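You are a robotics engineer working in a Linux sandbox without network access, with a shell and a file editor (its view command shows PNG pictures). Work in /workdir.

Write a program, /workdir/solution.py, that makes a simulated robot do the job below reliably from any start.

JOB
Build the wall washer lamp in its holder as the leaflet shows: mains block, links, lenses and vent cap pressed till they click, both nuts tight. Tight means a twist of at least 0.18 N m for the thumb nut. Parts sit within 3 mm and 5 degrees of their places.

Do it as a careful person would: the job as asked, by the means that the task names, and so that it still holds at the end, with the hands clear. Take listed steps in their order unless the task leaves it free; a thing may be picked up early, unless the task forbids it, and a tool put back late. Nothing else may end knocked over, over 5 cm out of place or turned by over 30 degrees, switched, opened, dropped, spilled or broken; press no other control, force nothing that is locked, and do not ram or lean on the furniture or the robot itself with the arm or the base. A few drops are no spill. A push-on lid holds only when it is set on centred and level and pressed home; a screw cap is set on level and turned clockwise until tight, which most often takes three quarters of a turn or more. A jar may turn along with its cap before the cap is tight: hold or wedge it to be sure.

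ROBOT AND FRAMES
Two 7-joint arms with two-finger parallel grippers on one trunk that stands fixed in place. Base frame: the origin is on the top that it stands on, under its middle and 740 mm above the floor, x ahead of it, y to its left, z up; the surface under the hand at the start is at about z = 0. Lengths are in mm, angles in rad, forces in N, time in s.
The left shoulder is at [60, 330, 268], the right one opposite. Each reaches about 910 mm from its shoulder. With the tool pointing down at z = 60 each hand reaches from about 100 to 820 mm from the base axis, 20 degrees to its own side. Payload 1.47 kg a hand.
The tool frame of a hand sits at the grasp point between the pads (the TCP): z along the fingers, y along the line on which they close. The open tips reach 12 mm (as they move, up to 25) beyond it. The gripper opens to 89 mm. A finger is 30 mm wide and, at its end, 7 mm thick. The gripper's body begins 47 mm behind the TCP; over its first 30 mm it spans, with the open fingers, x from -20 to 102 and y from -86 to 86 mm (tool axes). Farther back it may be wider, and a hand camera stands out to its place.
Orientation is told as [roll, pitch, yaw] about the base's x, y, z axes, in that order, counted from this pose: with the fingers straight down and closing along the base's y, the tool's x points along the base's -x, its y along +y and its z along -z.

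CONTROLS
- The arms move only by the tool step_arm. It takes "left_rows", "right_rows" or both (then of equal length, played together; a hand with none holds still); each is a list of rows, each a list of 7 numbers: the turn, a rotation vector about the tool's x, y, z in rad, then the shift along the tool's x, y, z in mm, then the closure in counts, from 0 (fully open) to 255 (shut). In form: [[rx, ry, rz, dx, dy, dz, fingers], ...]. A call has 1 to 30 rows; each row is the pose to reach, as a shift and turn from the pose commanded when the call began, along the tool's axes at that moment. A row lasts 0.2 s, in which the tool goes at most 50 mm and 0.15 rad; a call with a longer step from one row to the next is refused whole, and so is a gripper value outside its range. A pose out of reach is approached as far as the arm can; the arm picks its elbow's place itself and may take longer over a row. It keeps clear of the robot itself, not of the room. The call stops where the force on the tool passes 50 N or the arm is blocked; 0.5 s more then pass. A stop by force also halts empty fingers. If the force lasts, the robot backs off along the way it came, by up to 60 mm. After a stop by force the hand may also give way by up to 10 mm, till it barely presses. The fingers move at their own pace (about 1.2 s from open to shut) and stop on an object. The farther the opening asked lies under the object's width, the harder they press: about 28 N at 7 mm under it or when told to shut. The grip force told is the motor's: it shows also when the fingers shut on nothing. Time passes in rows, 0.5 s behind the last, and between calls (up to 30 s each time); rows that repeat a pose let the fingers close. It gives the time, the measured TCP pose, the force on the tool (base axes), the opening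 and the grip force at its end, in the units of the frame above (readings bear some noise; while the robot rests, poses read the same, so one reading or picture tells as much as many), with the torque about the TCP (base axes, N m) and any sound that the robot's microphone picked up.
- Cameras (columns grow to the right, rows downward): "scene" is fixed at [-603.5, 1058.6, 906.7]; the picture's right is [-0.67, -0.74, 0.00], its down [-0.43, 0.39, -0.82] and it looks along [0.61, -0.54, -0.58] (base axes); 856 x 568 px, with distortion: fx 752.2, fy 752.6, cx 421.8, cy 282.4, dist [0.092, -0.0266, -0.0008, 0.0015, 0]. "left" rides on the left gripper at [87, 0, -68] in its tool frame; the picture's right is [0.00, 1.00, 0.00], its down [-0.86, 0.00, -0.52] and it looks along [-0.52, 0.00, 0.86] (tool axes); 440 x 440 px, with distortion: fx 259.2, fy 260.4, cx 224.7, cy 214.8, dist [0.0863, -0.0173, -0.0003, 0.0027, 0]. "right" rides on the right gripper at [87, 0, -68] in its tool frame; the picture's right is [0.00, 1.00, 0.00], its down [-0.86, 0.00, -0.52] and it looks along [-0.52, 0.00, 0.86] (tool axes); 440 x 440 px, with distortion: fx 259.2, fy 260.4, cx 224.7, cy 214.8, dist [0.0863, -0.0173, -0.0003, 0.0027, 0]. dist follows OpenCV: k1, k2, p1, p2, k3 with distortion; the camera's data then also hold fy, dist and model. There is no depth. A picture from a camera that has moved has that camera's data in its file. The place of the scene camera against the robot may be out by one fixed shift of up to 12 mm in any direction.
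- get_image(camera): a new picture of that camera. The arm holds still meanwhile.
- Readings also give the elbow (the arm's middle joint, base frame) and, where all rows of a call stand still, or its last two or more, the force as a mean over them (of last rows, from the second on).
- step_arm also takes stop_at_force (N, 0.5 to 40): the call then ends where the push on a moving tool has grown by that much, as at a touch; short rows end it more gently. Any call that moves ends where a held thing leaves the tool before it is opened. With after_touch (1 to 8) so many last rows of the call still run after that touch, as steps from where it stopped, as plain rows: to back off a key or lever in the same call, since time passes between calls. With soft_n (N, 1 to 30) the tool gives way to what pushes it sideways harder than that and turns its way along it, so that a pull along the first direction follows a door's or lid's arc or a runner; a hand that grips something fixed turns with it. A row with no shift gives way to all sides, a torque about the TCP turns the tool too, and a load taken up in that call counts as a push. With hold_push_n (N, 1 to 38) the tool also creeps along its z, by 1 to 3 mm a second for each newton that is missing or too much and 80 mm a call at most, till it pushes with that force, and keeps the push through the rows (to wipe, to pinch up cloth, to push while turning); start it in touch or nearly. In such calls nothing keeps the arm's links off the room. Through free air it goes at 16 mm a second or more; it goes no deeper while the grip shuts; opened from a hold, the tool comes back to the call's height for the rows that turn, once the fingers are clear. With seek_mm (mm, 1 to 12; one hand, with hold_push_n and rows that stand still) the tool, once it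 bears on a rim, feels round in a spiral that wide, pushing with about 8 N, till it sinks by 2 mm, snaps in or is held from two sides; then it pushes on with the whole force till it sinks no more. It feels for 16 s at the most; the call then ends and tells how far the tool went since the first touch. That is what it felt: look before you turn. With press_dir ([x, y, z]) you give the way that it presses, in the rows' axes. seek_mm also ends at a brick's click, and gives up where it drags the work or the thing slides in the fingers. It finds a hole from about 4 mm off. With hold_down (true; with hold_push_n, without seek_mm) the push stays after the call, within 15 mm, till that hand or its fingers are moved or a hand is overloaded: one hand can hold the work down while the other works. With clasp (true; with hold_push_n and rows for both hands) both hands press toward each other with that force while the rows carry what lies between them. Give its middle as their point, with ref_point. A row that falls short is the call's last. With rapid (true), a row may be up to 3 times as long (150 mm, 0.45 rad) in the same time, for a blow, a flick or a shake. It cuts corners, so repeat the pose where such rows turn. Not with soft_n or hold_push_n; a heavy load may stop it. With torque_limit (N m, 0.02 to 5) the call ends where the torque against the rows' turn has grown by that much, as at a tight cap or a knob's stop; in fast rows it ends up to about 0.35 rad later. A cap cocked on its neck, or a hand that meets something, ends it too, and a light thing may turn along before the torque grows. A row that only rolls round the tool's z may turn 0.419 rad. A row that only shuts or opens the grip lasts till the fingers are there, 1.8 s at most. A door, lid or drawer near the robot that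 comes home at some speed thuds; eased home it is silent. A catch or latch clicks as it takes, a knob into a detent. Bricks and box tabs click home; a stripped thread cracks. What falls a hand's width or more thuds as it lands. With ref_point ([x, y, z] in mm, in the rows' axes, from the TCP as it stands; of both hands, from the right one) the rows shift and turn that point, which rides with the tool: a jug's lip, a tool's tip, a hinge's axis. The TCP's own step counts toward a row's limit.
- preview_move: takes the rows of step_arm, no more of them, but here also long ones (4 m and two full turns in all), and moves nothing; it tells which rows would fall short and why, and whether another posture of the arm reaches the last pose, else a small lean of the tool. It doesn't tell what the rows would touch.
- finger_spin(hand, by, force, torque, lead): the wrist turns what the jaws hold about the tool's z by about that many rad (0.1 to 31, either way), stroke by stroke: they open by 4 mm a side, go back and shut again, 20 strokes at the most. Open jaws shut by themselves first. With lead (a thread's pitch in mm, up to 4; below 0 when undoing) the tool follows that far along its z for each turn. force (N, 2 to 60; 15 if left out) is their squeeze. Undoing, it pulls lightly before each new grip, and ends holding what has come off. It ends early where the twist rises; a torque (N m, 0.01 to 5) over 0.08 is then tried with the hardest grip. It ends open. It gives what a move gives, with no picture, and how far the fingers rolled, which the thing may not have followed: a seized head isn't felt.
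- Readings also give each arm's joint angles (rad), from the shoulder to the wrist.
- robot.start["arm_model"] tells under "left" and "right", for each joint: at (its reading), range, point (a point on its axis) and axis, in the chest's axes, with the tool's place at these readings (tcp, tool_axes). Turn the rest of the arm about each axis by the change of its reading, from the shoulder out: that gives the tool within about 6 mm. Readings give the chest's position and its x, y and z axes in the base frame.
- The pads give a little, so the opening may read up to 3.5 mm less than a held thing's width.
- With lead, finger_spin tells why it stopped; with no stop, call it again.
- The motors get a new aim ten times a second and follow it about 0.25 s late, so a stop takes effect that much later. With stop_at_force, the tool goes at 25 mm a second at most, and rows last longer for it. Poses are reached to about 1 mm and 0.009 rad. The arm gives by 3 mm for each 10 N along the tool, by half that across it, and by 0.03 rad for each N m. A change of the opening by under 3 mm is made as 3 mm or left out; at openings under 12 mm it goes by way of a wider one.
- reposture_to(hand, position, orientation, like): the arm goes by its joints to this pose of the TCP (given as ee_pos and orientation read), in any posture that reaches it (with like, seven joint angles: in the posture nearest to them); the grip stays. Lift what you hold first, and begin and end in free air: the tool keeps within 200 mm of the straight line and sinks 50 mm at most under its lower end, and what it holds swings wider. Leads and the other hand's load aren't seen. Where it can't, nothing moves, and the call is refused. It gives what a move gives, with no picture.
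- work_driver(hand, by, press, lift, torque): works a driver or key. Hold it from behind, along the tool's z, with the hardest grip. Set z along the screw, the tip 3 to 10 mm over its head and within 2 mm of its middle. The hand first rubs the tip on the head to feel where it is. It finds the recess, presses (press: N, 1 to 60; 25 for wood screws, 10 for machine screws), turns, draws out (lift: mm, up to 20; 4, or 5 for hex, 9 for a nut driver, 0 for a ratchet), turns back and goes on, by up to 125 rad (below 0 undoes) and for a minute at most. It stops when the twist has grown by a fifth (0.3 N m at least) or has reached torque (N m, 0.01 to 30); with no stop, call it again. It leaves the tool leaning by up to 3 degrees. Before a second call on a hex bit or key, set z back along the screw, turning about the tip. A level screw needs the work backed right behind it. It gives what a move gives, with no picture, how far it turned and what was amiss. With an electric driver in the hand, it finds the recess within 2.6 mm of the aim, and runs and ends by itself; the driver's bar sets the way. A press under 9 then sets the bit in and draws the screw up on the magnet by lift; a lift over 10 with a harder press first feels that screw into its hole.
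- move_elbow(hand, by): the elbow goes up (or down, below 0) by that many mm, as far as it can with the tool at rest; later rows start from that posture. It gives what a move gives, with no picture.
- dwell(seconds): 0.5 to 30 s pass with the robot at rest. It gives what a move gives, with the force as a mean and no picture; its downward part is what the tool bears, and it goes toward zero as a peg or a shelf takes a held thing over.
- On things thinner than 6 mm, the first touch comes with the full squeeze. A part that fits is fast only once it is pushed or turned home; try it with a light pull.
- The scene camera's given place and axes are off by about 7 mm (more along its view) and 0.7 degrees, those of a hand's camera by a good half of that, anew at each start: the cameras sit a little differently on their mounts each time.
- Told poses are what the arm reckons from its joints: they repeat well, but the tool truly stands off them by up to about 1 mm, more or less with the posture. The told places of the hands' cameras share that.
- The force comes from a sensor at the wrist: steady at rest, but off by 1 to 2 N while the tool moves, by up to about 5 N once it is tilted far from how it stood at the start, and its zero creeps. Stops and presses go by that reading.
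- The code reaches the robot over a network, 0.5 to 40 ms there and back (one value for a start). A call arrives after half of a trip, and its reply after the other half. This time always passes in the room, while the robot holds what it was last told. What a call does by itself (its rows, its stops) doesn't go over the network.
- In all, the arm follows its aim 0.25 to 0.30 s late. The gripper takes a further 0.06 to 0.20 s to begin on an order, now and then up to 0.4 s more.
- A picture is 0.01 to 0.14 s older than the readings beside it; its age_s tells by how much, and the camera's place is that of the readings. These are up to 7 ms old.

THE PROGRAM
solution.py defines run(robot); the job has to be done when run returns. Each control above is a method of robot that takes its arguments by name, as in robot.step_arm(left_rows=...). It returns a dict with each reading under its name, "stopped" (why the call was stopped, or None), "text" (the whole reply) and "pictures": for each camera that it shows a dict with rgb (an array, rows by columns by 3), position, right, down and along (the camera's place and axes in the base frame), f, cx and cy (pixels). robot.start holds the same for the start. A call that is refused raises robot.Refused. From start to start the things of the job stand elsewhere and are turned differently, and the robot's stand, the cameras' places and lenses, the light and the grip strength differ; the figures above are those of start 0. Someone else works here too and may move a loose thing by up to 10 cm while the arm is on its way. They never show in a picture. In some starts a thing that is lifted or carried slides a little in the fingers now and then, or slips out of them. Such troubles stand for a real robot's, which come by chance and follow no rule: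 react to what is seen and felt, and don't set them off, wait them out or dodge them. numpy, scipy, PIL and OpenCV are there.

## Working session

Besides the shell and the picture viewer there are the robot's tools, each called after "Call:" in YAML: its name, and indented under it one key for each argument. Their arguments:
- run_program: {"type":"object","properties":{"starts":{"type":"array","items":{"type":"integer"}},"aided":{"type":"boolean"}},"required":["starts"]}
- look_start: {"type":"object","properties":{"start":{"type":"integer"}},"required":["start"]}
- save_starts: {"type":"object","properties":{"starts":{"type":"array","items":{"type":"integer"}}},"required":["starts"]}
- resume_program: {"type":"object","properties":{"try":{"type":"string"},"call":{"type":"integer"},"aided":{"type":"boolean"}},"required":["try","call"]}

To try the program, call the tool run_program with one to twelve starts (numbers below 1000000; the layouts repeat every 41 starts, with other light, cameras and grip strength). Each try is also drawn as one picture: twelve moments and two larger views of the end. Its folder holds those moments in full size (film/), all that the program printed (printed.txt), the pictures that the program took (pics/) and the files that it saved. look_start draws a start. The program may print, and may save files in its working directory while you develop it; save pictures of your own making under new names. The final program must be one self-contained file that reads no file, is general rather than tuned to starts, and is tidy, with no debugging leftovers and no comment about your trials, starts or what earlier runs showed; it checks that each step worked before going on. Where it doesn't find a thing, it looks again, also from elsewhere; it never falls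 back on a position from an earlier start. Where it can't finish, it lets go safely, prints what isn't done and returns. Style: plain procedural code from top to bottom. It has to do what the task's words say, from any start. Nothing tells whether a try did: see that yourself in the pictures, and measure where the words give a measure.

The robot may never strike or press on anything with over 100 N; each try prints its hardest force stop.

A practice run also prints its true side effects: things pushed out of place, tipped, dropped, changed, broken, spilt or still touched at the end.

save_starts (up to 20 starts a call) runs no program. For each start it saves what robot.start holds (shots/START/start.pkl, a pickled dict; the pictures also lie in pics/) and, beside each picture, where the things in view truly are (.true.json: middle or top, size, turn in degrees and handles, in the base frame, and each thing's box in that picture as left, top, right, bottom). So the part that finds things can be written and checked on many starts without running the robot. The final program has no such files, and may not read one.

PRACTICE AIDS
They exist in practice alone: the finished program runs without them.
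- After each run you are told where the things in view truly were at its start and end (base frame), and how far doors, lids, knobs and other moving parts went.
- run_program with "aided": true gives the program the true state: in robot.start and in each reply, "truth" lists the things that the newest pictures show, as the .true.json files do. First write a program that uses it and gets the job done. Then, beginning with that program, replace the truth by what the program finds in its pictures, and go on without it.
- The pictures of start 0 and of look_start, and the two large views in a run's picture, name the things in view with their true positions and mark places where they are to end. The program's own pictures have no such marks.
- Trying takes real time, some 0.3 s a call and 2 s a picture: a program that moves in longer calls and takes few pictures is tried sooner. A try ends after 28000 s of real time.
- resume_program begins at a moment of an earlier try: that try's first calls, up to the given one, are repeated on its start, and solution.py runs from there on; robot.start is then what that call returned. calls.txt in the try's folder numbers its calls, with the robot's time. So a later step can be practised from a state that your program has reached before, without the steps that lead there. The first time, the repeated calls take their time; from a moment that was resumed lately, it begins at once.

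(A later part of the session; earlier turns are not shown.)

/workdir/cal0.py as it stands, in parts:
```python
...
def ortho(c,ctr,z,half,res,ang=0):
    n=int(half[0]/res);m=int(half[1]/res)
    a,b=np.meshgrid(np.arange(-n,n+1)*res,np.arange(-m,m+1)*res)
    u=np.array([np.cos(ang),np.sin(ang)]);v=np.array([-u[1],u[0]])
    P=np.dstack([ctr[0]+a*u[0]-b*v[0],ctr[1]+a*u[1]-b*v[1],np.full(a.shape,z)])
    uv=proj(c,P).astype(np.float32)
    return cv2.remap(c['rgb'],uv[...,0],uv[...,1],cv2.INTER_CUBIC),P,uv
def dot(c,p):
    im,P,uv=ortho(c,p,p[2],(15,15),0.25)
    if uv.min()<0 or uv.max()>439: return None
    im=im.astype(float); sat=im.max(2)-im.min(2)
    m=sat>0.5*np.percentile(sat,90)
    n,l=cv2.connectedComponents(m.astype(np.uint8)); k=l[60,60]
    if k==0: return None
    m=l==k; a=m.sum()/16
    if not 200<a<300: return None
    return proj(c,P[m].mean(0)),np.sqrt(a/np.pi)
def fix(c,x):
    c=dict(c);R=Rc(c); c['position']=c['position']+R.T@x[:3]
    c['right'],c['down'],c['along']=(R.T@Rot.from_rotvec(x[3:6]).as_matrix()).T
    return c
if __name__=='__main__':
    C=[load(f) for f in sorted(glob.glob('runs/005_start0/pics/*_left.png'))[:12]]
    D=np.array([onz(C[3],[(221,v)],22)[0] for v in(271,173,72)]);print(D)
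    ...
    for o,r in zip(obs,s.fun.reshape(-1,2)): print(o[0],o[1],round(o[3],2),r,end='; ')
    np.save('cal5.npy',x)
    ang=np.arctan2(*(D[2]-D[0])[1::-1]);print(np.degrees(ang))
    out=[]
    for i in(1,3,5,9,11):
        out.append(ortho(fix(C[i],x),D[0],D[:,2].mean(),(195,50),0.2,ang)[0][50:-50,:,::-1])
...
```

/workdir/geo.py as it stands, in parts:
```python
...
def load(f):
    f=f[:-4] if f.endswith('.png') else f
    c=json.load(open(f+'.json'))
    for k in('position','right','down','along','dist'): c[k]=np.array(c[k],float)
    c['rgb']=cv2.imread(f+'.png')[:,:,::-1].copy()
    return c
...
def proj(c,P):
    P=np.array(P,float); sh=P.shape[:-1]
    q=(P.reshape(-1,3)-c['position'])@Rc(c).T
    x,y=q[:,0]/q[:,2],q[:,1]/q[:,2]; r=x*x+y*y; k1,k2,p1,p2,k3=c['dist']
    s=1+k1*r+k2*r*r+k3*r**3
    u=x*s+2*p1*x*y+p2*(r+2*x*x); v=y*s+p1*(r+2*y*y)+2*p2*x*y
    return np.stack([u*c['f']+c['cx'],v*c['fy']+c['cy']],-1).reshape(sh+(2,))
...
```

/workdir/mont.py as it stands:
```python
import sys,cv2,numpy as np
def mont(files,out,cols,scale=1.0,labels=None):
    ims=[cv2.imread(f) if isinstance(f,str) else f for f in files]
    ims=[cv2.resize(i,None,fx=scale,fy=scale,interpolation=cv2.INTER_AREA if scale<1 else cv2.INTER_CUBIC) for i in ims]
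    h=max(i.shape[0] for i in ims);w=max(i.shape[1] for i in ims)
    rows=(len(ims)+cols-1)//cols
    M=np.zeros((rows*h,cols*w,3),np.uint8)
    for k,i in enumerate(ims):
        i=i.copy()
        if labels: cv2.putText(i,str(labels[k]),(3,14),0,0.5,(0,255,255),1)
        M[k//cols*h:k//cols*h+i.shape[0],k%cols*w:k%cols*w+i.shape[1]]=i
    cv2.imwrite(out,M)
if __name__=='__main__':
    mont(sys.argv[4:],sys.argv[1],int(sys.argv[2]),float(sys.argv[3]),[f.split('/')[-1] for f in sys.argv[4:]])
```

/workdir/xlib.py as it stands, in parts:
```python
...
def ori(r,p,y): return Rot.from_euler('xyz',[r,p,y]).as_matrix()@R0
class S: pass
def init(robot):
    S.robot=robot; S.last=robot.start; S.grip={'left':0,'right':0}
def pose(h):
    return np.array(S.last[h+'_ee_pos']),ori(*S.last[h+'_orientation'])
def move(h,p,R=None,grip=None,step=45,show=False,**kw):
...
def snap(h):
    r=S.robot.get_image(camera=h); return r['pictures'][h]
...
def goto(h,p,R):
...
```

View /workdir/v/m.png

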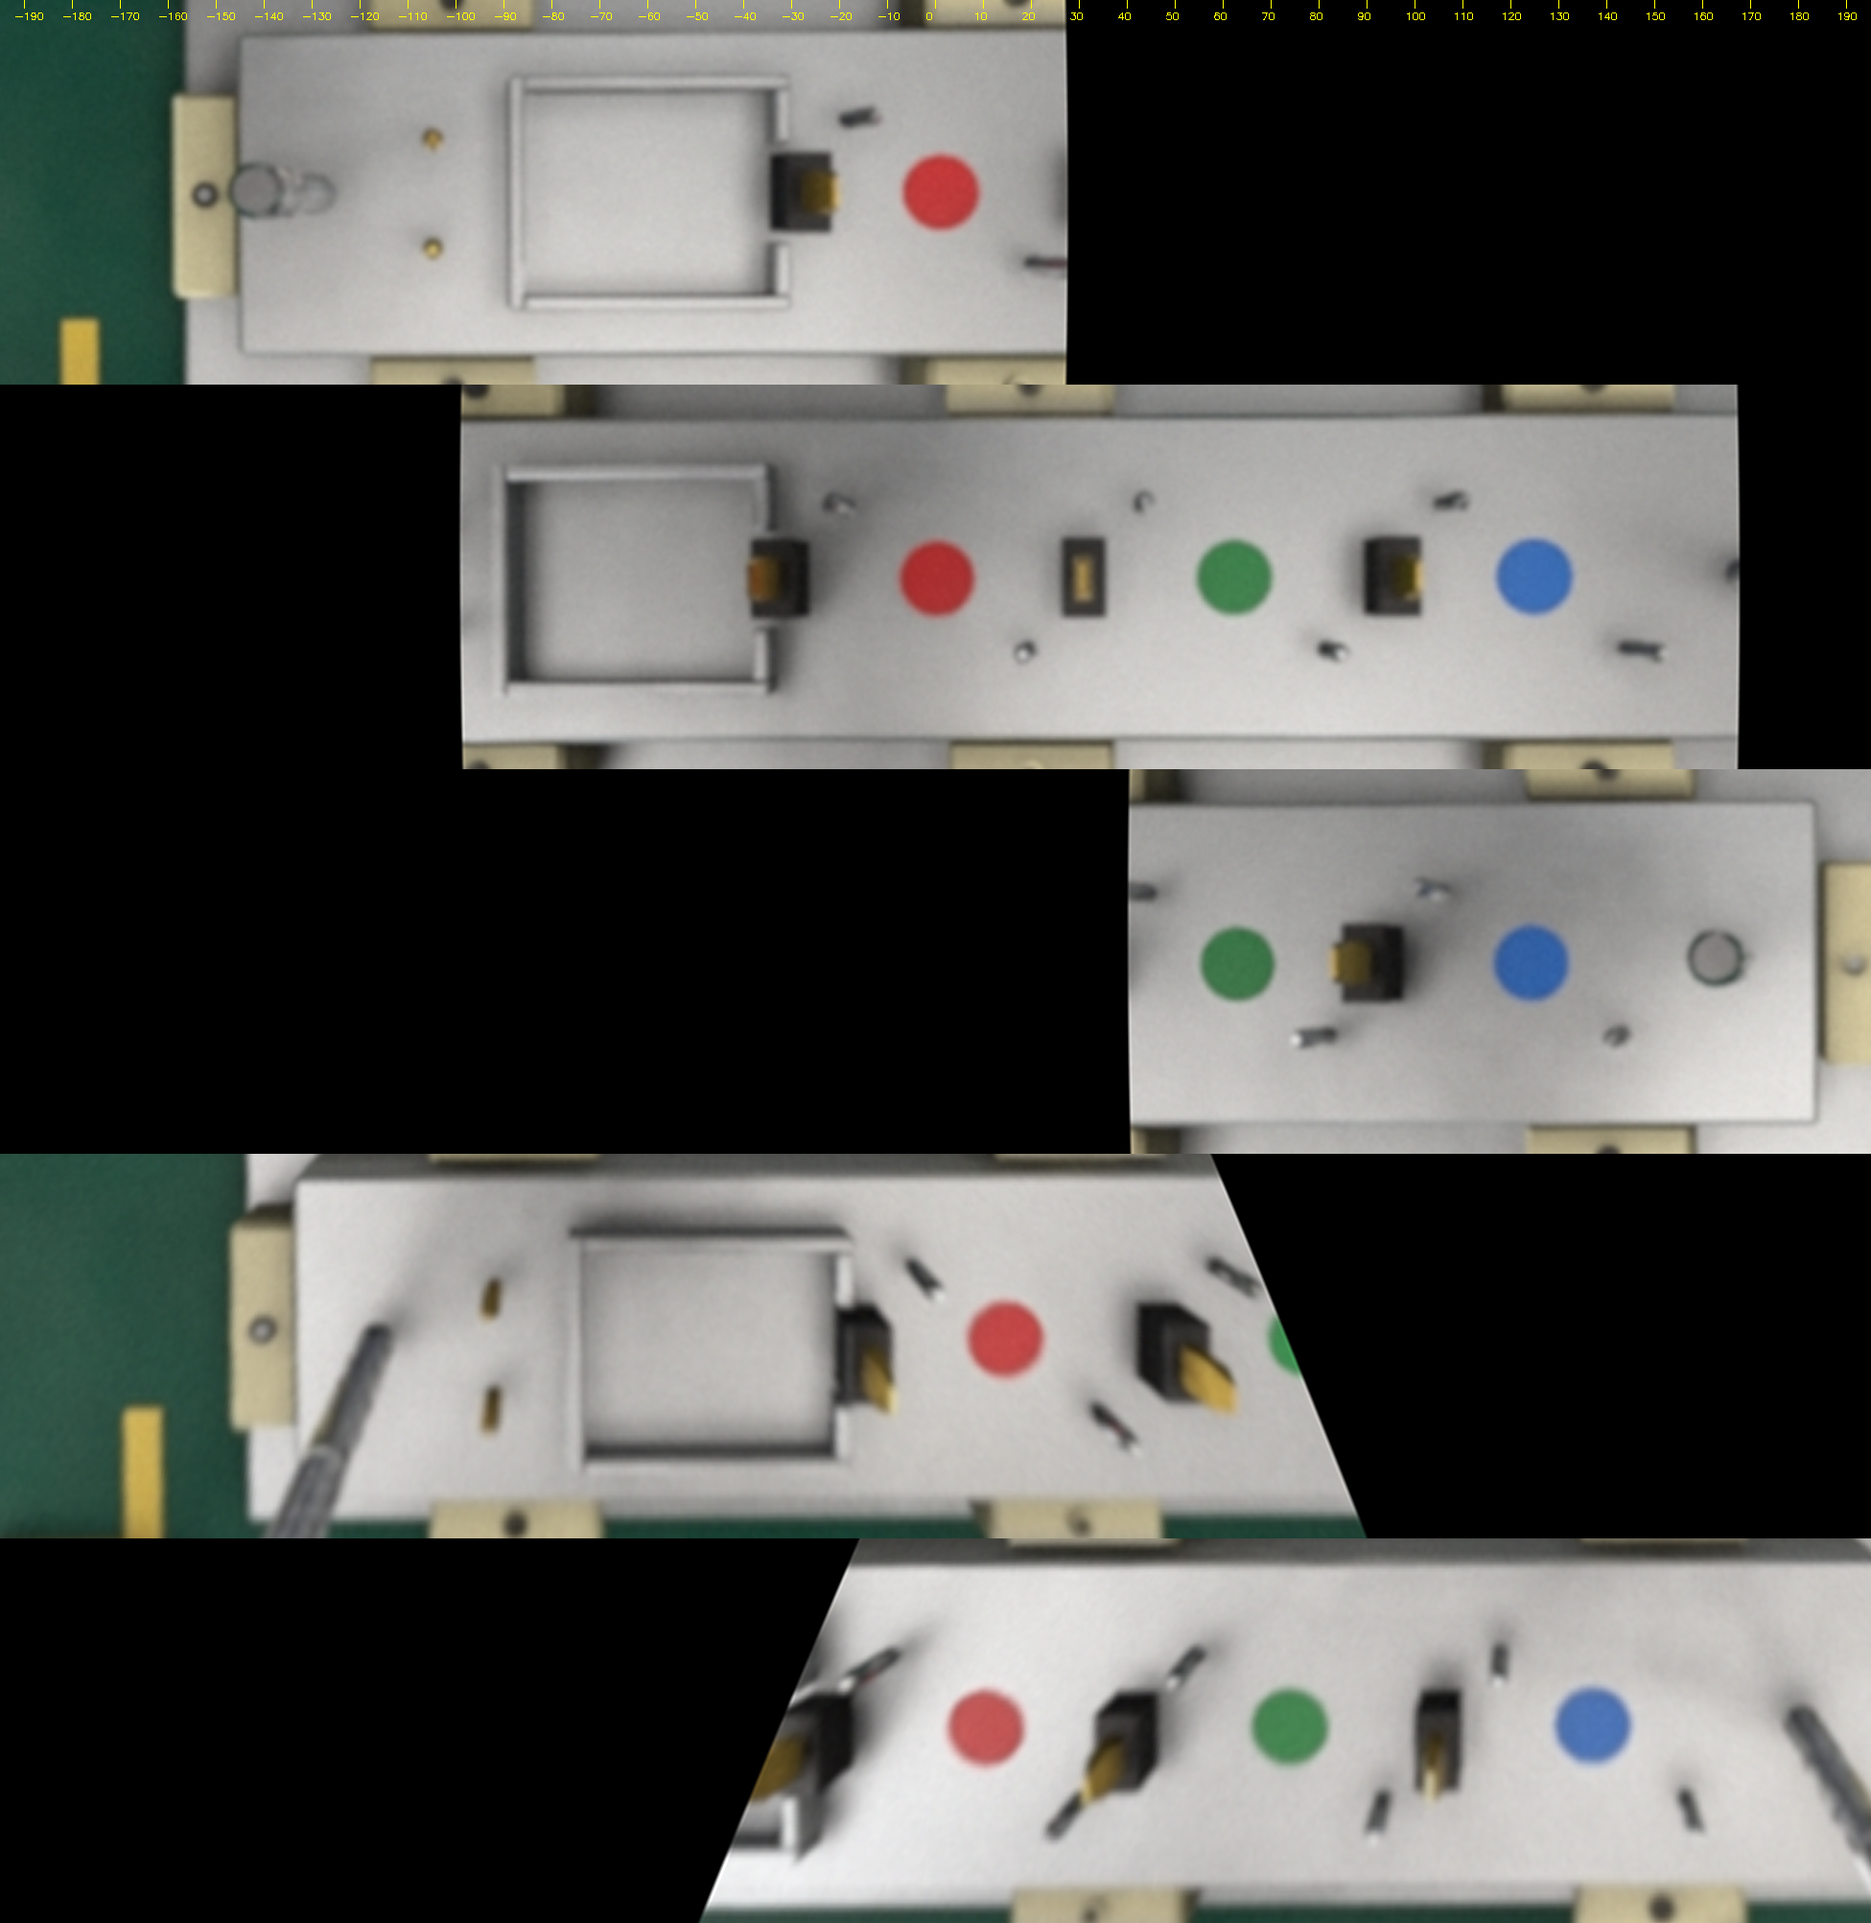

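```bash
cd /workdir; python3 - <<'E'
s=open('cal0.py').read()
s=s.replace("""    im,P,uv=ortho(c,p,p[2],(15,15),0.25)
    if uv.min()<0 or uv.max()>439: return None
""","""    im,P,uv=ortho(c,p,p[2],(26,26),0.25)
""").replace("k=l[60,60]","k=1+np.argmax(np.bincount(l.ravel(),minlength=2)[1:])").replace("if not 200<a<300: return None","if not 160<a<260 or uv[m].min()<2 or uv[m].max()>437: return None").replace("np.percentile(sat,90)","np.percentile(sat,97)").replace("for i in(1,3,5,9,11)","for i in(1,3,5)")
open('cal0.py','w').write(s)
E
python3 cal0.py
```

```text
[[277.99 225.7   22.  ]
 [277.93 163.05  22.  ]
 [277.94 100.29  22.  ]]
[-8.23 -6.39 -0.39] [-0.11  0.2  -0.06]
[[285.59 219.15  23.85]
 [285.6  157.16  23.96]
 [285.57  95.21  23.95]] [61.99 61.95]
0 0 7.75 [-0.07 -0.14]; 1 0 7.8 [-0.15 -0.19]; 2 0 7.75 [-0.   0.2]; 2 1 7.67 [0.03 0.1 ]; 3 0 7.8 [-0.24 -0.13]; 3 1 7.6 [-0.16 -0.1 ]; 3 2 7.74 [-0.11 -0.05]; 4 0 7.75 [0.46 0.08]; 4 1 7.66 [0.55 0.13]; 4 2 7.7 [0.53 0.27]; 5 1 7.59 [-0.28 -0.15]; 5 2 7.78 [-0.25 -0.15]; 6 0 8.0 [-0.03 -0.18]; 7 0 7.79 [-0.13  0.06]; 7 1 7.78 [-0.26  0.04]; 7 2 7.95 [-0.28 -0.03]; 8 0 8.15 [0.09 0.41]; 8 1 7.55 [0.19 0.27]; 8 2 7.71 [0.15 0.03]; 9 0 7.89 [-0.34  0.01]; 10 0 7.83 [-0.    0.05]; 10 1 7.6 [0.03 0.18]; 10 2 7.76 [-0.03  0.22]; 11 0 7.82 [ 0.23 -0.37]; 11 1 7.66 [ 0.14 -0.23]; 11 2 7.72 [ 0.08 -0.14]; -90.00740921443811
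```

```bash
cd /workdir; cat > cal1.py <<'E'
from cal0 import *
x=np.load('cal5.npy');D=x[6:].reshape(3,3)
C=[fix(load(f),x) for f in sorted(glob.glob('runs/005_start0/pics/*_left.png'))]
def W(u,v,z): return np.stack(np.broadcast_arrays(D[1,0]+np.array(v),D[1,1]-np.array(u),np.array(z)),-1)
def plane(c,us,vs,zs):
    uv=proj(c,W(us,vs,zs)).astype(np.float32)
    return cv2.remap(c['rgb'],uv[...,0],uv[...,1],cv2.INTER_CUBIC)[:,:,::-1].copy()
def grid(im,u0,u1,b0,b1,k):
    for u in range(u0,u1,10):
        cv2.line(im,((u-u0)*k,0),((u-u0)*k,8),(0,255,255));cv2.putText(im,str(u),((u-u0)*k-12,20),0,0.35,(0,0,255))
    for b in range(b0,b1,10):
        cv2.line(im,(0,(b1-b)*k),(8,(b1-b)*k),(0,255,255));cv2.putText(im,str(b),(10,(b1-b)*k+4),0,0.35,(0,0,255))
    return im
if __name__=='__main__':
    k=5
    U,V=np.meshgrid(np.arange(-230*k,150*k)/k,np.arange(40*k,-40*k,-1)/k)
    a=plane(C[1],U,V,23.9);b=plane(C[3],U,V,23.9);c=plane(C[5],U,V,23.9)
    top=np.where((U<-75)[...,None],a,np.where((U<45)[...,None],b,c))
    U,Z=np.meshgrid(np.arange(-230*k,150*k)/k,np.arange(100*k,10*k,-1)/k)
    s1=np.where((U<-75)[...,None],plane(C[9],U,0,Z),plane(C[11],U,0,Z))
    s2=np.where((U<-75)[...,None],plane(C[10],U,0,Z),plane(C[10],U,0,Z))
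    cv2.imwrite('v/m.png',np.vstack([grid(top,-230,150,-40,40,k),grid(s1,-230,150,10,100,k),grid(s2,-230,150,10,100,k)]))
E
python3 cal1.py
```

```text
(no output)
```

View /workdir/v/m.png

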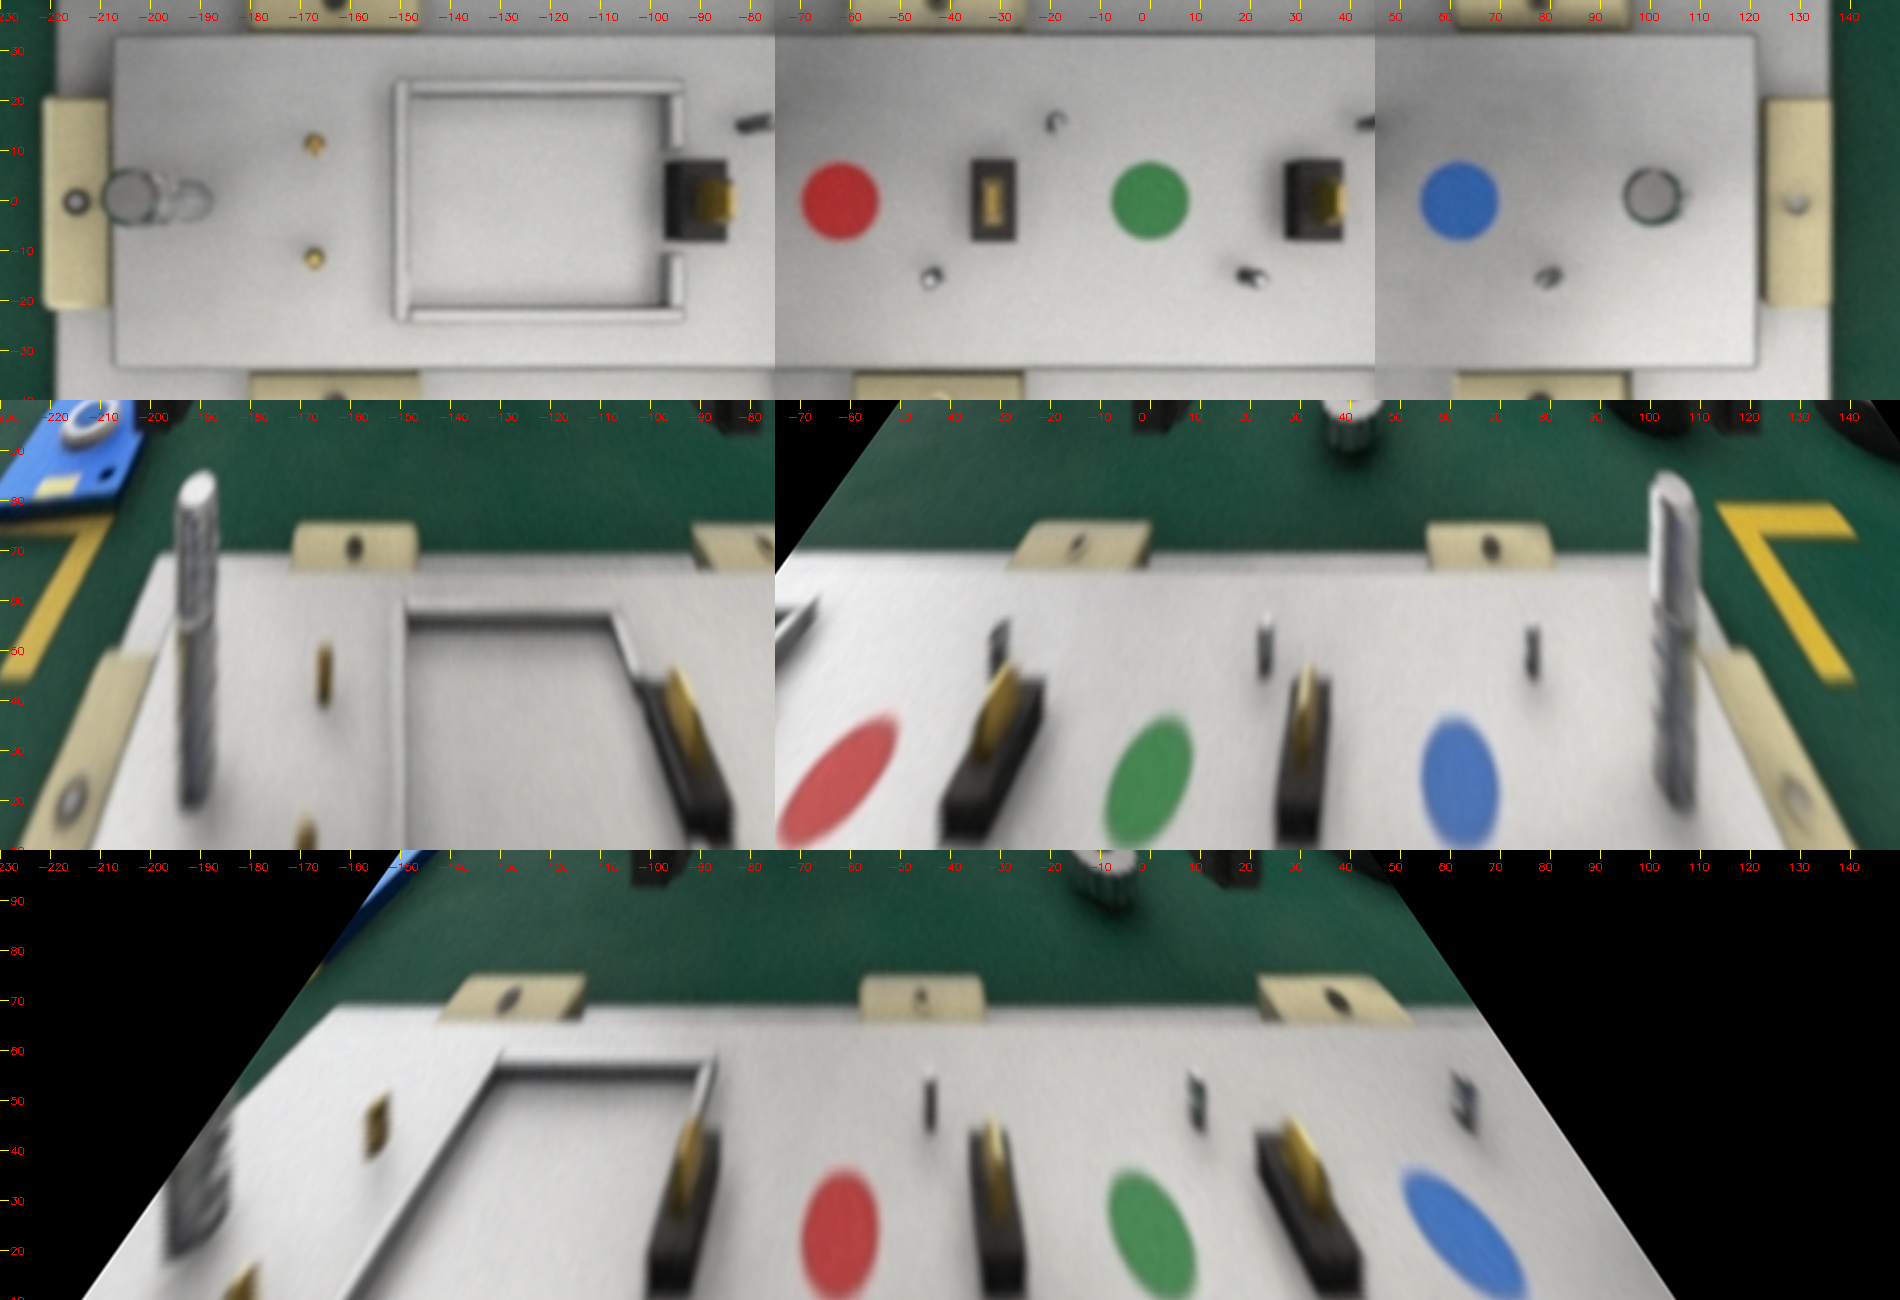

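```bash
cd /workdir; cat xlib.py > solution.py; cat >> solution.py <<'E'
def st(rows,h='left',**kw):
    S.last=r=S.robot.step_arm(**{h+'_rows':rows},**kw)
    print(rows[-1],'->',r[h+'_ee_pos'],r[h+'_orientation'],r[h+'_ft_force'],r[h+'_grip_width'],r['stopped'],r['t'],file=F)
    return r
def run(robot):
    global F
    F=open('log.txt','w')
    init(robot)
    goto('left',[380,470,150],ori(0,0,np.pi/2))
    goto('left',[350,470,50],ori(0,0,np.pi/2))
    for k in range(3): st([[0,0,0,0,0,0,0]])
    for k in range(4): st([[0,0,0,0.3,0,0,0]])
    for k in range(3): st([[0,0,0,0,-0.3,0,0]])
    for k in range(4): st([[0,0,0,20*(-1)**k,0,0,0]]);st([[0,0,0,0,0,0,0]])
    for g in (0,60,100,130,160,200,255):
        st([[0,0,0,0,0,0,g]]*2)
        snap('left')
        z=S.last['left_ee_pos'][2]
        st([[0,0,0,0,0,z-30,g]])
        r=st([[0,0,0,0,0,1.0*k,g] for k in range(1,25)],stop_at_force=3)
        st([[0,0,0,0,0,0,g]]*2)
        st([[0,0,0,0,0,-20,g]])
    print(r['text'],file=F)
    F.close()
E
```

```text
(no output)
```

Call:
run_program:
  starts: [0]

```text
start 0: the program ran to its end; ended at 66 s after 62 calls; force stops 0; side effects: none; picture: runs/006_start0/film.png
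truly, at the start (base frame, mm): led driver middle [213.0, 584.0, 11.0], turned -165.0 degrees; led module middle [334.0, 586.0, 7.0], turned -68.0 degrees; reflector middle [184.0, -90.0, 10.0], turned -18.0 degrees; led module middle [493.0, 589.0, 7.0], turned 137.0 degrees; reflector middle [173.0, -2.0, 10.0], turned 174.0 degrees; led module middle [195.0, 427.0, 7.0], turned 174.0 degrees; reflector middle [467.0, -93.0, 10.0], turned 117.0 degrees; lamp cover middle [426.0, 157.0, 26.0], turned -98.0 degrees; mains block middle [421.0, 647.0, 9.0], turned -56.0 degrees; bridge link middle [486.0, 437.0, 7.0], turned 60.0 degrees; collimator lens middle [364.0, -65.0, 8.0], turned -46.0 degrees; bridge link middle [192.0, 705.0, 7.0], turned 158.0 degrees; collimator lens middle [579.0, -212.0, 8.0], turned -3.0 degrees; bridge link middle [463.0, 722.0, 7.0], turned -81.0 degrees; collimator lens middle [84.0, -215.0, 8.0], turned -158.0 degrees; thumb nut middle [280.0, -227.0, 9.0], turned 61.0 degrees
truly, at the end (base frame, mm): led driver middle [213.0, 584.0, 11.0], turned -165.0 degrees; led module middle [334.0, 586.0, 7.0], turned -68.0 degrees; reflector middle [184.0, -90.0, 10.0], turned -18.0 degrees; led module middle [493.0, 589.0, 7.0], turned 137.0 degrees; reflector middle [173.0, -2.0, 10.0], turned 174.0 degrees; led module middle [195.0, 427.0, 7.0], turned 174.0 degrees; reflector middle [467.0, -93.0, 10.0], turned 117.0 degrees; lamp cover middle [426.0, 157.0, 26.0], turned -98.0 degrees; mains block middle [421.0, 647.0, 9.0], turned -56.0 degrees; bridge link middle [486.0, 437.0, 7.0], turned 60.0 degrees; collimator lens middle [364.0, -65.0, 8.0], turned -46.0 degrees; bridge link middle [192.0, 705.0, 7.0], turned 158.0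 degrees; collimator lens middle [579.0, -212.0, 8.0], turned -3.0 degrees; bridge link middle [463.0, 722.0, 7.0], turned -81.0 degrees; collimator lens middle [84.0, -215.0, 8.0], turned -158.0 degrees; thumb nut middle [280.0, -227.0, 9.0], turned 61.0 degrees
goto [380 470 150] [0.    0.    1.571] [-0.41 -0.3   0.    2.59 -0.    0.85 -1.98] 0.0 -> [379.9, 469.4, 150.0] [0.0, 0.001, 1.569] [-0.342, -0.3, -0.07, 2.587, -0.024, 0.855, -1.965] None 5.9
goto [350 470  50] [0.    0.    1.571] [-0.45 -0.11  0.    2.77  0.    0.48 -2.02] 0.0 -> [349.9, 470.3, 50.2] [0.0, 0.003, 1.571] [-0.346, -0.112, -0.112, 2.773, -0.021, 0.482, -2.009] None 7.1
```

```bash
cd /workdir; cat runs/006_start0/log.txt | grep -v right_ | sed 's/\[0, 0, 0, /[/' | cut -c1-200
```

```text
[0, 0, 0, 0] -> [350.2, 470.1, 50.2] [0.0, 0.001, 1.571] [0.1, -0.1, 0.4] 88.8 None 7.9
[0, 0, 0, 0] -> [350.2, 470.1, 50.3] [0.0, 0.001, 1.571] [0.0, -0.1, 0.2] 88.8 None 8.6
[0, 0, 0, 0] -> [350.2, 470.1, 50.2] [0.0, 0.001, 1.571] [0.1, -0.1, 0.1] 88.8 None 9.4
[0.3, 0, 0, 0] -> [350.2, 470.1, 50.2] [0.0, 0.001, 1.571] [-0.1, -0.1, 0.3] 88.8 None 10.1
[0.3, 0, 0, 0] -> [350.2, 470.1, 50.2] [0.0, 0.001, 1.571] [0.1, -0.1, 0.2] 88.8 None 10.9
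[0.3, 0, 0, 0] -> [349.4, 469.2, 50.2] [0.0, 0.001, 1.571] [-0.1, -0.3, 0.3] 88.8 None 11.6
[0.3, 0, 0, 0] -> [349.5, 469.3, 50.2] [0.0, 0.001, 1.571] [-0.1, -0.3, 0.2] 88.8 None 12.4
[0, -0.3, 0, 0] -> [350.4, 468.4, 50.1] [0.0, 0.001, 1.571] [0.0, -0.1, 0.1] 88.8 None 13.2
[0, -0.3, 0, 0] -> [350.3, 468.5, 50.1] [0.0, 0.001, 1.571] [0.1, 0.0, 0.1] 88.8 None 13.9
[0, -0.3, 0, 0] -> [350.3, 468.5, 50.1] [0.0, 0.001, 1.571] [-0.1, -0.2, -0.1] 88.8 None 14.7
[20, 0, 0, 0] -> [350.9, 448.7, 49.9] [-0.002, 0.001, 1.571] [0.0, 0.5, 0.2] 88.8 None 15.4
[0, 0, 0, 0] -> [350.8, 448.8, 49.7] [0.0, 0.003, 1.571] [-0.1, 0.2, 0.2] 88.8 None 16.2
[-20, 0, 0, 0] -> [350.7, 468.7, 49.7] [0.0, 0.003, 1.571] [-0.1, -0.3, -0.2] 88.8 None 16.9
[0, 0, 0, 0] -> [350.8, 468.5, 49.9] [0.0, 0.001, 1.571] [0.2, -0.2, -0.1] 88.8 None 17.7
[20, 0, 0, 0] -> [350.8, 449.1, 50.1] [-0.002, 0.001, 1.571] [-0.3, 0.0, -0.3] 88.8 None 18.4
[0, 0, 0, 0] -> [350.6, 449.2, 49.9] [0.0, 0.003, 1.571] [-0.2, 0.1, -0.2] 88.8 None 19.2
[-20, 0, 0, 0] -> [350.9, 469.7, 49.5] [0.0, 0.003, 1.571] [0.0, 0.1, 0.1] 88.8 None 19.9
[0, 0, 0, 0] -> [350.9, 469.5, 49.5] [0.0, 0.001, 1.571] [0.2, 0.0, 0.0] 88.8 None 20.7
[0, 0, 0, 0] -> [350.9, 469.5, 49.5] [0.0, 0.001, 1.571] [0.2, 0.0, 0.0] 88.8 None 21.6
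[0, 0, 19.5, 0] -> [350.6, 468.8, 30.4] [0.0, 0.003, 1.571] [-0.3, -0.2, -0.1] 88.8 None 22.4
[0, 0, 24.0, 0] -> [350.9, 468.9, 12.2] [0.0, 0.001, 1.571] [-0.1, 0.1, 0.4] 88.8 stopped in row 20 (left hand): the force on the tool changed by as much as was asked; the commanded pose now lies on t
[0, 0, 0, 0] -> [350.9, 468.9, 12.2] [0.0, 0.001, 1.571] [-0.2, 0.1, 0.3] 88.8 None 27.9
[0, 0, -20, 0] -> [351.2, 468.9, 32.5] [-0.002, 0.001, 1.571] [-0.2, 0.1, -0.2] 88.8 None 28.6
[0, 0, 0, 60] -> [350.6, 468.2, 32.6] [-0.002, 0.001, 1.571] [-0.1, 0.3, 0.1] 68.0 None 30.0
[0, 0, 2.6000000000000014, 60] -> [350.7, 468.2, 29.9] [-0.002, 0.001, 1.571] [0.1, 0.1, 0.2] 68.0 None 30.8
[0, 0, 24.0, 60] -> [351.6, 469.3, 19.3] [-0.002, 0.001, 1.571] [0.0, -0.2, 0.9] 68.0 stopped in row 13 (left hand): the force on the tool changed by as much as was asked; the commanded pose now lies 
[0, 0, 0, 60] -> [350.9, 468.5, 19.3] [-0.002, 0.001, 1.571] [-0.2, 0.3, 0.6] 68.0 None 34.9
[0, 0, -20, 60] -> [350.3, 468.9, 39.3] [-0.003, 0.001, 1.571] [0.1, -0.1, -0.3] 68.0 None 35.6
[0, 0, 0, 100] -> [350.2, 468.9, 39.2] [-0.003, 0.001, 1.571] [0.3, -0.1, -0.3] 54.0 None 37.0
[0, 0, 9.200000000000003, 100] -> [350.6, 469.0, 30.3] [-0.003, 0.001, 1.571] [-0.1, 0.2, 0.3] 54.0 None 37.8
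[0, 0, 24.0, 100] -> [351.5, 468.6, 22.5] [-0.002, 0.001, 1.571] [0.2, 0.1, 0.8] 54.0 stopped in row 11 (left hand): the force on the tool changed by as much as was asked; the commanded pose now lies 
[0, 0, 0, 100] -> [350.4, 469.2, 22.2] [-0.003, 0.001, 1.571] [0.1, -0.1, 0.3] 54.0 None 41.4
[0, 0, -20, 100] -> [350.4, 469.0, 41.9] [-0.005, 0.0, 1.571] [-0.1, -0.1, 0.1] 54.0 None 42.2
[0, 0, 0, 130] -> [350.5, 469.0, 41.9] [-0.005, 0.0, 1.571] [0.0, 0.2, 0.0] 43.9 None 43.5
[0, 0, 11.899999999999999, 130] -> [350.7, 468.8, 30.4] [-0.003, 0.001, 1.571] [-0.1, 0.1, 0.1] 43.9 None 44.3
[0, 0, 24.0, 130] -> [351.1, 469.1, 23.8] [-0.003, 0.0, 1.571] [0.1, 0.3, 0.7] 43.9 stopped in row 9 (left hand): the force on the tool changed by as much as was asked; the commanded pose now lies on 
[0, 0, 0, 130] -> [351.1, 469.0, 23.8] [-0.003, 0.0, 1.571] [0.1, 0.4, 0.4] 43.9 None 47.5
[0, 0, -20, 130] -> [350.8, 468.8, 43.4] [-0.005, 0.0, 1.572] [-0.1, 0.2, 0.0] 43.9 None 48.2
[0, 0, 0, 160] -> [350.8, 468.7, 43.6] [-0.005, 0.0, 1.571] [0.2, 0.3, 0.1] 32.8 None 49.6
[0, 0, 13.600000000000001, 160] -> [350.9, 468.7, 29.9] [-0.003, 0.001, 1.571] [-0.6, 0.1, 0.1] 32.8 None 50.4
[0, 0, 24.0, 160] -> [351.1, 469.0, 24.7] [-0.005, 0.0, 1.571] [0.5, 0.3, 0.6] 32.8 stopped in row 7 (left hand): the force on the tool changed by as much as was asked; the commanded pose now lies on 
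[0, 0, 0, 160] -> [351.0, 468.9, 24.7] [-0.005, 0.0, 1.571] [0.1, 0.0, 0.4] 32.8 None 53.3
[0, 0, -20, 160] -> [350.5, 468.9, 44.6] [-0.005, 0.0, 1.572] [-0.1, 0.0, -0.1] 32.8 None 54.0
[0, 0, 0, 200] -> [350.7, 468.7, 45.2] [0.0, -0.005, 1.573] [-0.1, 0.0, -0.1] 18.9 None 55.4
[0, 0, 15.200000000000003, 200] -> [350.7, 468.7, 29.5] [0.002, -0.005, 1.573] [-0.3, 0.0, -0.1] 18.9 None 56.1
[0, 0, 24.0, 200] -> [351.5, 468.9, 25.1] [0.0, -0.005, 1.573] [-0.2, 0.3, 0.2] 18.9 stopped in row 7 (left hand): the force on the tool changed by as much as was asked; the commanded pose now lies on
[0, 0, 0, 200] -> [351.3, 468.8, 25.1] [0.0, -0.005, 1.573] [0.0, 0.3, 0.1] 18.9 None 59.0
[0, 0, -20, 200] -> [350.7, 469.0, 45.3] [0.002, -0.002, 1.573] [0.0, 0.1, 0.1] 18.9 None 59.9
[0, 0, 0, 255] -> [350.8, 468.8, 45.3] [0.002, -0.002, 1.573] [0.0, 0.1, 0.2] 0.0 None 61.5
[0, 0, 15.299999999999997, 255] -> [350.8, 468.6, 30.1] [0.004, 0.0, 1.573] [-0.2, 0.2, 0.0] 0.0 None 62.2
[0, 0, 24.0, 255] -> [351.0, 468.6, 24.7] [0.002, -0.002, 1.573] [-0.2, -0.1, 0.4] 0.0 stopped in row 8 (left hand): the force on the tool changed by as much as was asked; the commanded pose now lies 
[0, 0, 0, 255] -> [350.9, 468.6, 24.7] [0.002, -0.002, 1.573] [-0.2, 0.1, 0.4] 0.0 None 65.2
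[0, 0, -20, 255] -> [350.8, 468.8, 44.4] [0.002, -0.002, 1.573] [-0.1, 0.0, 0.0] 0.0 None 66.2
t: 64.3
left_ee_pos: [351.0, 468.6, 24.7]
left_orientation: [0.002, -0.002, 1.573]
left_ft_force: [-0.2, -0.1, 0.4]
left_moment: [-0.01, -0.06, 0.01]
left_grip_width: 0.0
left_finger_force: 22.3
left_joint angles: [-0.311, -0.01, -0.134, 2.777, -0.01, 0.377, -2.005]
left_elbow: [104.1, 351.9, 562.1]
left joints allow a turn about the tool's z of: [1.047, -5.061]
chest position: [-0.1, -0.2, 268.1]
chest axes: [[1.0, 0.0, 0.0], [0.0, 1.0, 0.0], [0.0, 0.0, 1.0]]
stopped in row 8 (left hand): the force on the tool changed by as much as was asked; the commanded pose now lies on the row's line, as far along as the tool got
```

```bash
cd /workdir
python3 -c "
import json,numpy as np
o=[];g=[]
for i in range(40):
    T=json.load(open(f'shots/{i}/pics/000_scene.true.json'))['things']
    for t in T:
        x,y,_=t['centre'];a=np.hypot(x-60,y-330);b=np.hypot(x-60,y+330)
        if min(a,b)<175 or min(a,b)>560 or np.hypot(x,y)<130: o.append((round(min(a,b)),round(max(a,b)),i,t['name'].split()[-1],int(x),int(y),int(t['yaw'])))
        for s in T:
            if s is not t and 'cover' not in t['name']+s['name']: g.append((round(np.hypot(*np.subtract(t['centre'],s['centre'])[:2])),t['name'].split()[-1],s['name'].split()[-1],i))
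print(*sorted(o),sep=' ');print(sorted(g)[:40:2])
"
```

```text
(85, 596, 4, 'link', 113, 264, 128) (93, 699, 19, 'link', 147, 364, -141) (93, 747, 37, 'module', 95, 416, -175) (97, 565, 15, 'module', 39, 235, 85) (99, 620, 34, 'lens', 148, -284, 178) (104, 557, 24, 'reflector', 72, -227, 43) (105, 555, 17, 'lens', 63, 225, -17) (106, 697, 24, 'module', 162, 359, 116) (108, 553, 10, 'lens', 75, -223, -135) (108, 563, 27, 'reflector', 17, -231, -2) (110, 586, 32, 'lens', 136, -251, 149) (112, 554, 13, 'reflector', 93, -223, -97) (112, 583, 27, 'block', 137, 248, -86) (114, 558, 35, 'link', 107, 226, -111) (115, 608, 20, 'lens', 158, -270, -151) (116, 580, 22, 'nut', 139, -245, 15) (117, 546, 0, 'lens', 84, -215, -158) (117, 600, 32, 'module', 155, 262, -32) (117, 669, 15, 'link', 177, 329, 69) (117, 702, 33, 'link', 172, 363, -26) (118, 590, 16, 'driver', 150, 253, -63) (120, 736, 31, 'module', 157, 400, -60) (121, 606, 26, 'reflector', 163, 267, -54) (122, 698, 39, 'block', 179, 358, 82) (123, 537, 9, 'link', 56, 207, 22) (124, 552, 29, 'module', 115, -219, -5) (126, 708, 35, 'module', 180, 368, 28) (127, 569, 6, 'driver', 142, 233, -69) (128, 774, 7, 'link', 123, 441, -27) (129, 710, 34, 'link', 183, 369, 156) (130, 531, 4, 'reflector', 77, -201, 16) (130, 561, 36, 'reflector', 138, -226, -143) (130, 708, 17, 'module', 185, 367, -46) (132, 531, 27, 'link', 85, 200, -174) (132, 677, 4, 'link', 192, 334, -146) (132, 748, 18, 'module', 164, 411, 116) (133, 538, 34, 'reflector', 108, -206, 22) (134, 526, 8, 'link', 69, 196, -64) (134, 592, 11, 'lens', 169, -252, -177) (134, 790, 5, 'link', 98, 459, -100) (136, 540, 10, 'reflector', 118, 207, 89) (137, 524, 15, 'reflector', 72, -194, -64) (137, 545, 12, 'lens', 127, 211, 130) (137, 707, 35, 'nut', 193, -364, -172) (139, 594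, 28, 'reflector', 176, -253, -73) (140, 532, 15, 'nut', 9, -200, -176) (140, 563, 31, 'module', 153, 225, -140) (141, 546, 24, 'module', 135, 211, -135) (141, 638, 15, 'reflector', 196, -293, -149) (142, 542, 9, 'link', 131, 207, -62) (142, 568, 37, 'module', 160, 229, -173) (143, 585, 17, 'reflector', 174, 244, -48) (144, 519, 6, 'reflector', 84, -188, -36) (145, 686, 3, 'module', 205, 341, -128) (146, 677, 13, 'link', 206, 331, -1) (146, 707, 23, 'link', 202, 363, -174) (148, 560, 5, 'reflector', 160, 221, -174) (151, 513, 13, 'module', 92, 182, 76) (152, 724, 18, 'reflector', 204, -380, -129) (152, 731, 15, 'nut', 201, -387, 30) (153, 559, 28, 'block', 165, 219, -87) (154, 565, 38, 'driver', 172, 224, -97) (155, 548, 16, 'nut', 157, -209, -117) (156, 596, 3, 'lens', 195, -251, 83) (157, 545, 18, 'module', 156, 206, 48) (157, 613, 13, 'module', 203, 266, -87) (160, 809, 25, 'reflector', 126, -476, -22) (163, 772, 28, 'link', 188, 431, -38) (164, 668, 39, 'link', 224, 318, -157) (166, 642, 25, 'module', 221, 291, 86) (166, 769, 0, 'module', 195, 427, 174) (167, 756, 23, 'link', 206, 412, 102) (168, 652, 33, 'link', 225, 301, -57) (168, 791, 12, 'driver', 176, 452, 179) (169, 785, 21, 'driver', 184, 445, 139) (171, 500, 39, 'module', 112, 167, -127) (171, 677, 6, 'lens', 231, -325, 26) (172, 556, 36, 'block', 185, 212, 100) (172, 581, 14, 'reflector', 202, -233, -136) (173, 681, 24, 'reflector', 233, -329, -90) (173, 793, 37, 'module', 181, 454, 118) (174, 587, 1, 'module', 208, 238, 48) (174, 802, 27, 'link', 169, 465, 77) (175, 609, 15, 'driver', 219, 258, -100) (235, 425, 10, 'lens', 71, -95, 132) (236, 435, 10, 'lens', 2, 101, 48) (239, 424, 29, 'module', 88, 93, -56) (257, 405, 36, 'lens', 87, -74, -172) (263, 397, 23, 'lens', 71, -67, -111) (272, 391, 18, 'reflector',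 91, -60, 146) (279, 390, 35, 'reflector', 113, 56, -92) (287, 383, 8, 'lens', 116, 49, 73) (290, 376, 15, 'module', 104, 43, -154) (292, 373, 34, 'module', 103, 41, -172) (298, 367, 27, 'lens', 99, 35, -86) (301, 371, 34, 'lens', 123, -36, -63) (302, 367, 9, 'lens', 116, -33, -15) (306, 362, 25, 'driver', 111, 28, 124) (306, 363, 4, 'lens', 113, -29, -104) (311, 353, 32, 'lens', 93, 21, 73) (322, 348, 7, 'reflector', 117, 13, 50) (328, 336, 35, 'nut', 95, 4, 72) (329, 342, 2, 'lens', 121, 7, 35) (560, 1148, 17, 'block', 419, 760, 179) (562, 576, 26, 'lens', 523, 12, 115) (562, 1127, 0, 'link', 463, 722, -81) (563, 668, 7, 'lens', 573, -98, 32) (565, 1036, 31, 'driver', 570, 572, 135) (576, 1150, 7, 'block', 453, 751, -67) (577, 762, 22, 'link', 619, 188, 133) (578, 1027, 12, 'module', 597, 545, 110) (580, 1201, 31, 'module', 342, 837, 24) (581, 712, 25, 'module', 605, 128, 32) (583, 741, 4, 'lens', 617, -159, -74) (585, 1139, 2, 'block', 492, 724, -111) (591, 704, 22, 'module', 609, 111, 134) (593, 1185, 5, 'link', 425, 797, -23) (600, 1080, 5, 'module', 590, 611, 110)
[(43, 'link', 'link', 16), (47, 'link', 'link', 6), (49, 'link', 'link', 23), (51, 'link', 'link', 24), (54, 'link', 'module', 32), (55, 'nut', 'reflector', 35), (58, 'lens', 'nut', 23), (59, 'link', 'module', 19), (60, 'block', 'link', 39), (61, 'lens', 'nut', 17), (61, 'nut', 'lens', 17), (61, 'reflector', 'lens', 19), (62, 'driver', 'link', 36), (62, 'lens', 'lens', 16), (63, 'block', 'driver', 20), (63, 'link', 'module', 14), (63, 'module', 'nut', 31), (63, 'nut', 'reflector', 15), (63, 'reflector', 'nut', 15), (64, 'block', 'module', 15)]
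```

```bash
cd /workdir; cat xlib.py > solution.py; cat >> solution.py <<'E'
def pv(h,p,R,g=100):
    p0,Ra=pose(h)
    rv=Rot.from_matrix(Ra.T@R).as_rotvec(); d=Ra.T@(np.array(p,float)-p0)
    try: return S.robot.preview_move(**{h+'_rows':[list(map(float,np.r_[rv,d]))+[g]]})['text']
    except S.robot.Refused as x: return 'REF '+str(x)
def run(robot):
    F=open('log.txt','w')
    init(robot)
    goto('right',[300,-500,300],ori(0,0,-np.pi/2))
    b=0.8; e=np.array([np.cos(b),np.sin(b),0]); t=np.array([-e[1],e[0],0]);c=np.array([60,330,28.])
    goto('left',c+e*300+[0,0,100],ori(0,0,b+np.pi))
    move('left',c+e*300+[0,0,100],grip=100)
    for r in (90,110,130,150,170,190,210,230):
        for dy in (0,45,90):
            for tilt in (0,15,30):
                R=Rot.from_rotvec(t*np.radians(tilt)).as_matrix()@ori(0,0,b+np.pi+np.radians(dy))
                print(r,dy,tilt,pv('left',c+e*r,R).replace('\n',' | '),file=F)
    for r in (690,705,720,735):
        print(r,pv('left',c+e*r,ori(0,0,b+np.pi)).replace('\n',' | '),file=F)
    F.close()
E
```

```text
(no output)
```

Call:
run_program:
  starts: [0]

```text
start 0: the program ran to its end; ended at 8 s after 79 calls; force stops 0; side effects: none; picture: runs/007_start0/film.png
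truly, at the start (base frame, mm): led driver middle [213.0, 584.0, 11.0], turned -165.0 degrees; led module middle [334.0, 586.0, 7.0], turned -68.0 degrees; reflector middle [184.0, -90.0, 10.0], turned -18.0 degrees; led module middle [493.0, 589.0, 7.0], turned 137.0 degrees; reflector middle [173.0, -2.0, 10.0], turned 174.0 degrees; led module middle [195.0, 427.0, 7.0], turned 174.0 degrees; reflector middle [467.0, -93.0, 10.0], turned 117.0 degrees; lamp cover middle [426.0, 157.0, 26.0], turned -98.0 degrees; mains block middle [421.0, 647.0, 9.0], turned -56.0 degrees; bridge link middle [486.0, 437.0, 7.0], turned 60.0 degrees; collimator lens middle [364.0, -65.0, 8.0], turned -46.0 degrees; bridge link middle [192.0, 705.0, 7.0], turned 158.0 degrees; collimator lens middle [579.0, -212.0, 8.0], turned -3.0 degrees; bridge link middle [463.0, 722.0, 7.0], turned -81.0 degrees; collimator lens middle [84.0, -215.0, 8.0], turned -158.0 degrees; thumb nut middle [280.0, -227.0, 9.0], turned 61.0 degrees
truly, at the end (base frame, mm): led driver middle [213.0, 584.0, 11.0], turned -165.0 degrees; led module middle [334.0, 586.0, 7.0], turned -68.0 degrees; reflector middle [184.0, -90.0, 10.0], turned -18.0 degrees; led module middle [493.0, 589.0, 7.0], turned 137.0 degrees; reflector middle [173.0, -2.0, 10.0], turned 174.0 degrees; led module middle [195.0, 427.0, 7.0], turned 174.0 degrees; lamp cover middle [426.0, 157.0, 26.0], turned -98.0 degrees; mains block middle [421.0, 647.0, 9.0], turned -56.0 degrees; bridge link middle [486.0, 437.0, 7.0], turned 60.0 degrees; bridge link middle [192.0, 705.0, 7.0], turned 158.0 degrees; collimator lens middle [579.0, -212.0, 8.0], turned -3.0 degrees; bridge link middle [463.0, 722.0, 7.0], turned -81.0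 degrees; collimator lens middle [84.0, -215.0, 8.0], turned -158.0 degrees; thumb nut middle [280.0, -227.0, 9.0], turned 61.0 degrees; vent cap middle [102.0, -74.0, 8.0], turned -146.0 degrees; finned lamp base middle [285.0, 200.0, 44.0], turned -90.0 degrees
goto [ 300 -500  300] [ 0.     0.    -1.571] [-0.62 -0.64  0.    2.4  -0.    1.38 -2.19] 0.0 -> [300.0, -500.4, 299.5] [0.002, -0.002, -1.572] [-0.583, -0.641, -0.026, 2.4, -0.016, 1.381, -2.169] None 2.4
goto [269.  545.2 128. ] [ 0.     0.    -2.342] [-0.8  -0.44  0.    2.77  0.    0.81 -0.  ] 0.0 -> [268.8, 545.3, 128.1] [0.004, -0.003, -2.345] [-0.77, -0.438, -0.035, 2.77, -0.016, 0.812, 0.007] None 6.1
left to [269.  545.2 128. ] at [268.8, 545.3, 128.0] [0.004, -0.003, -2.345] None
```

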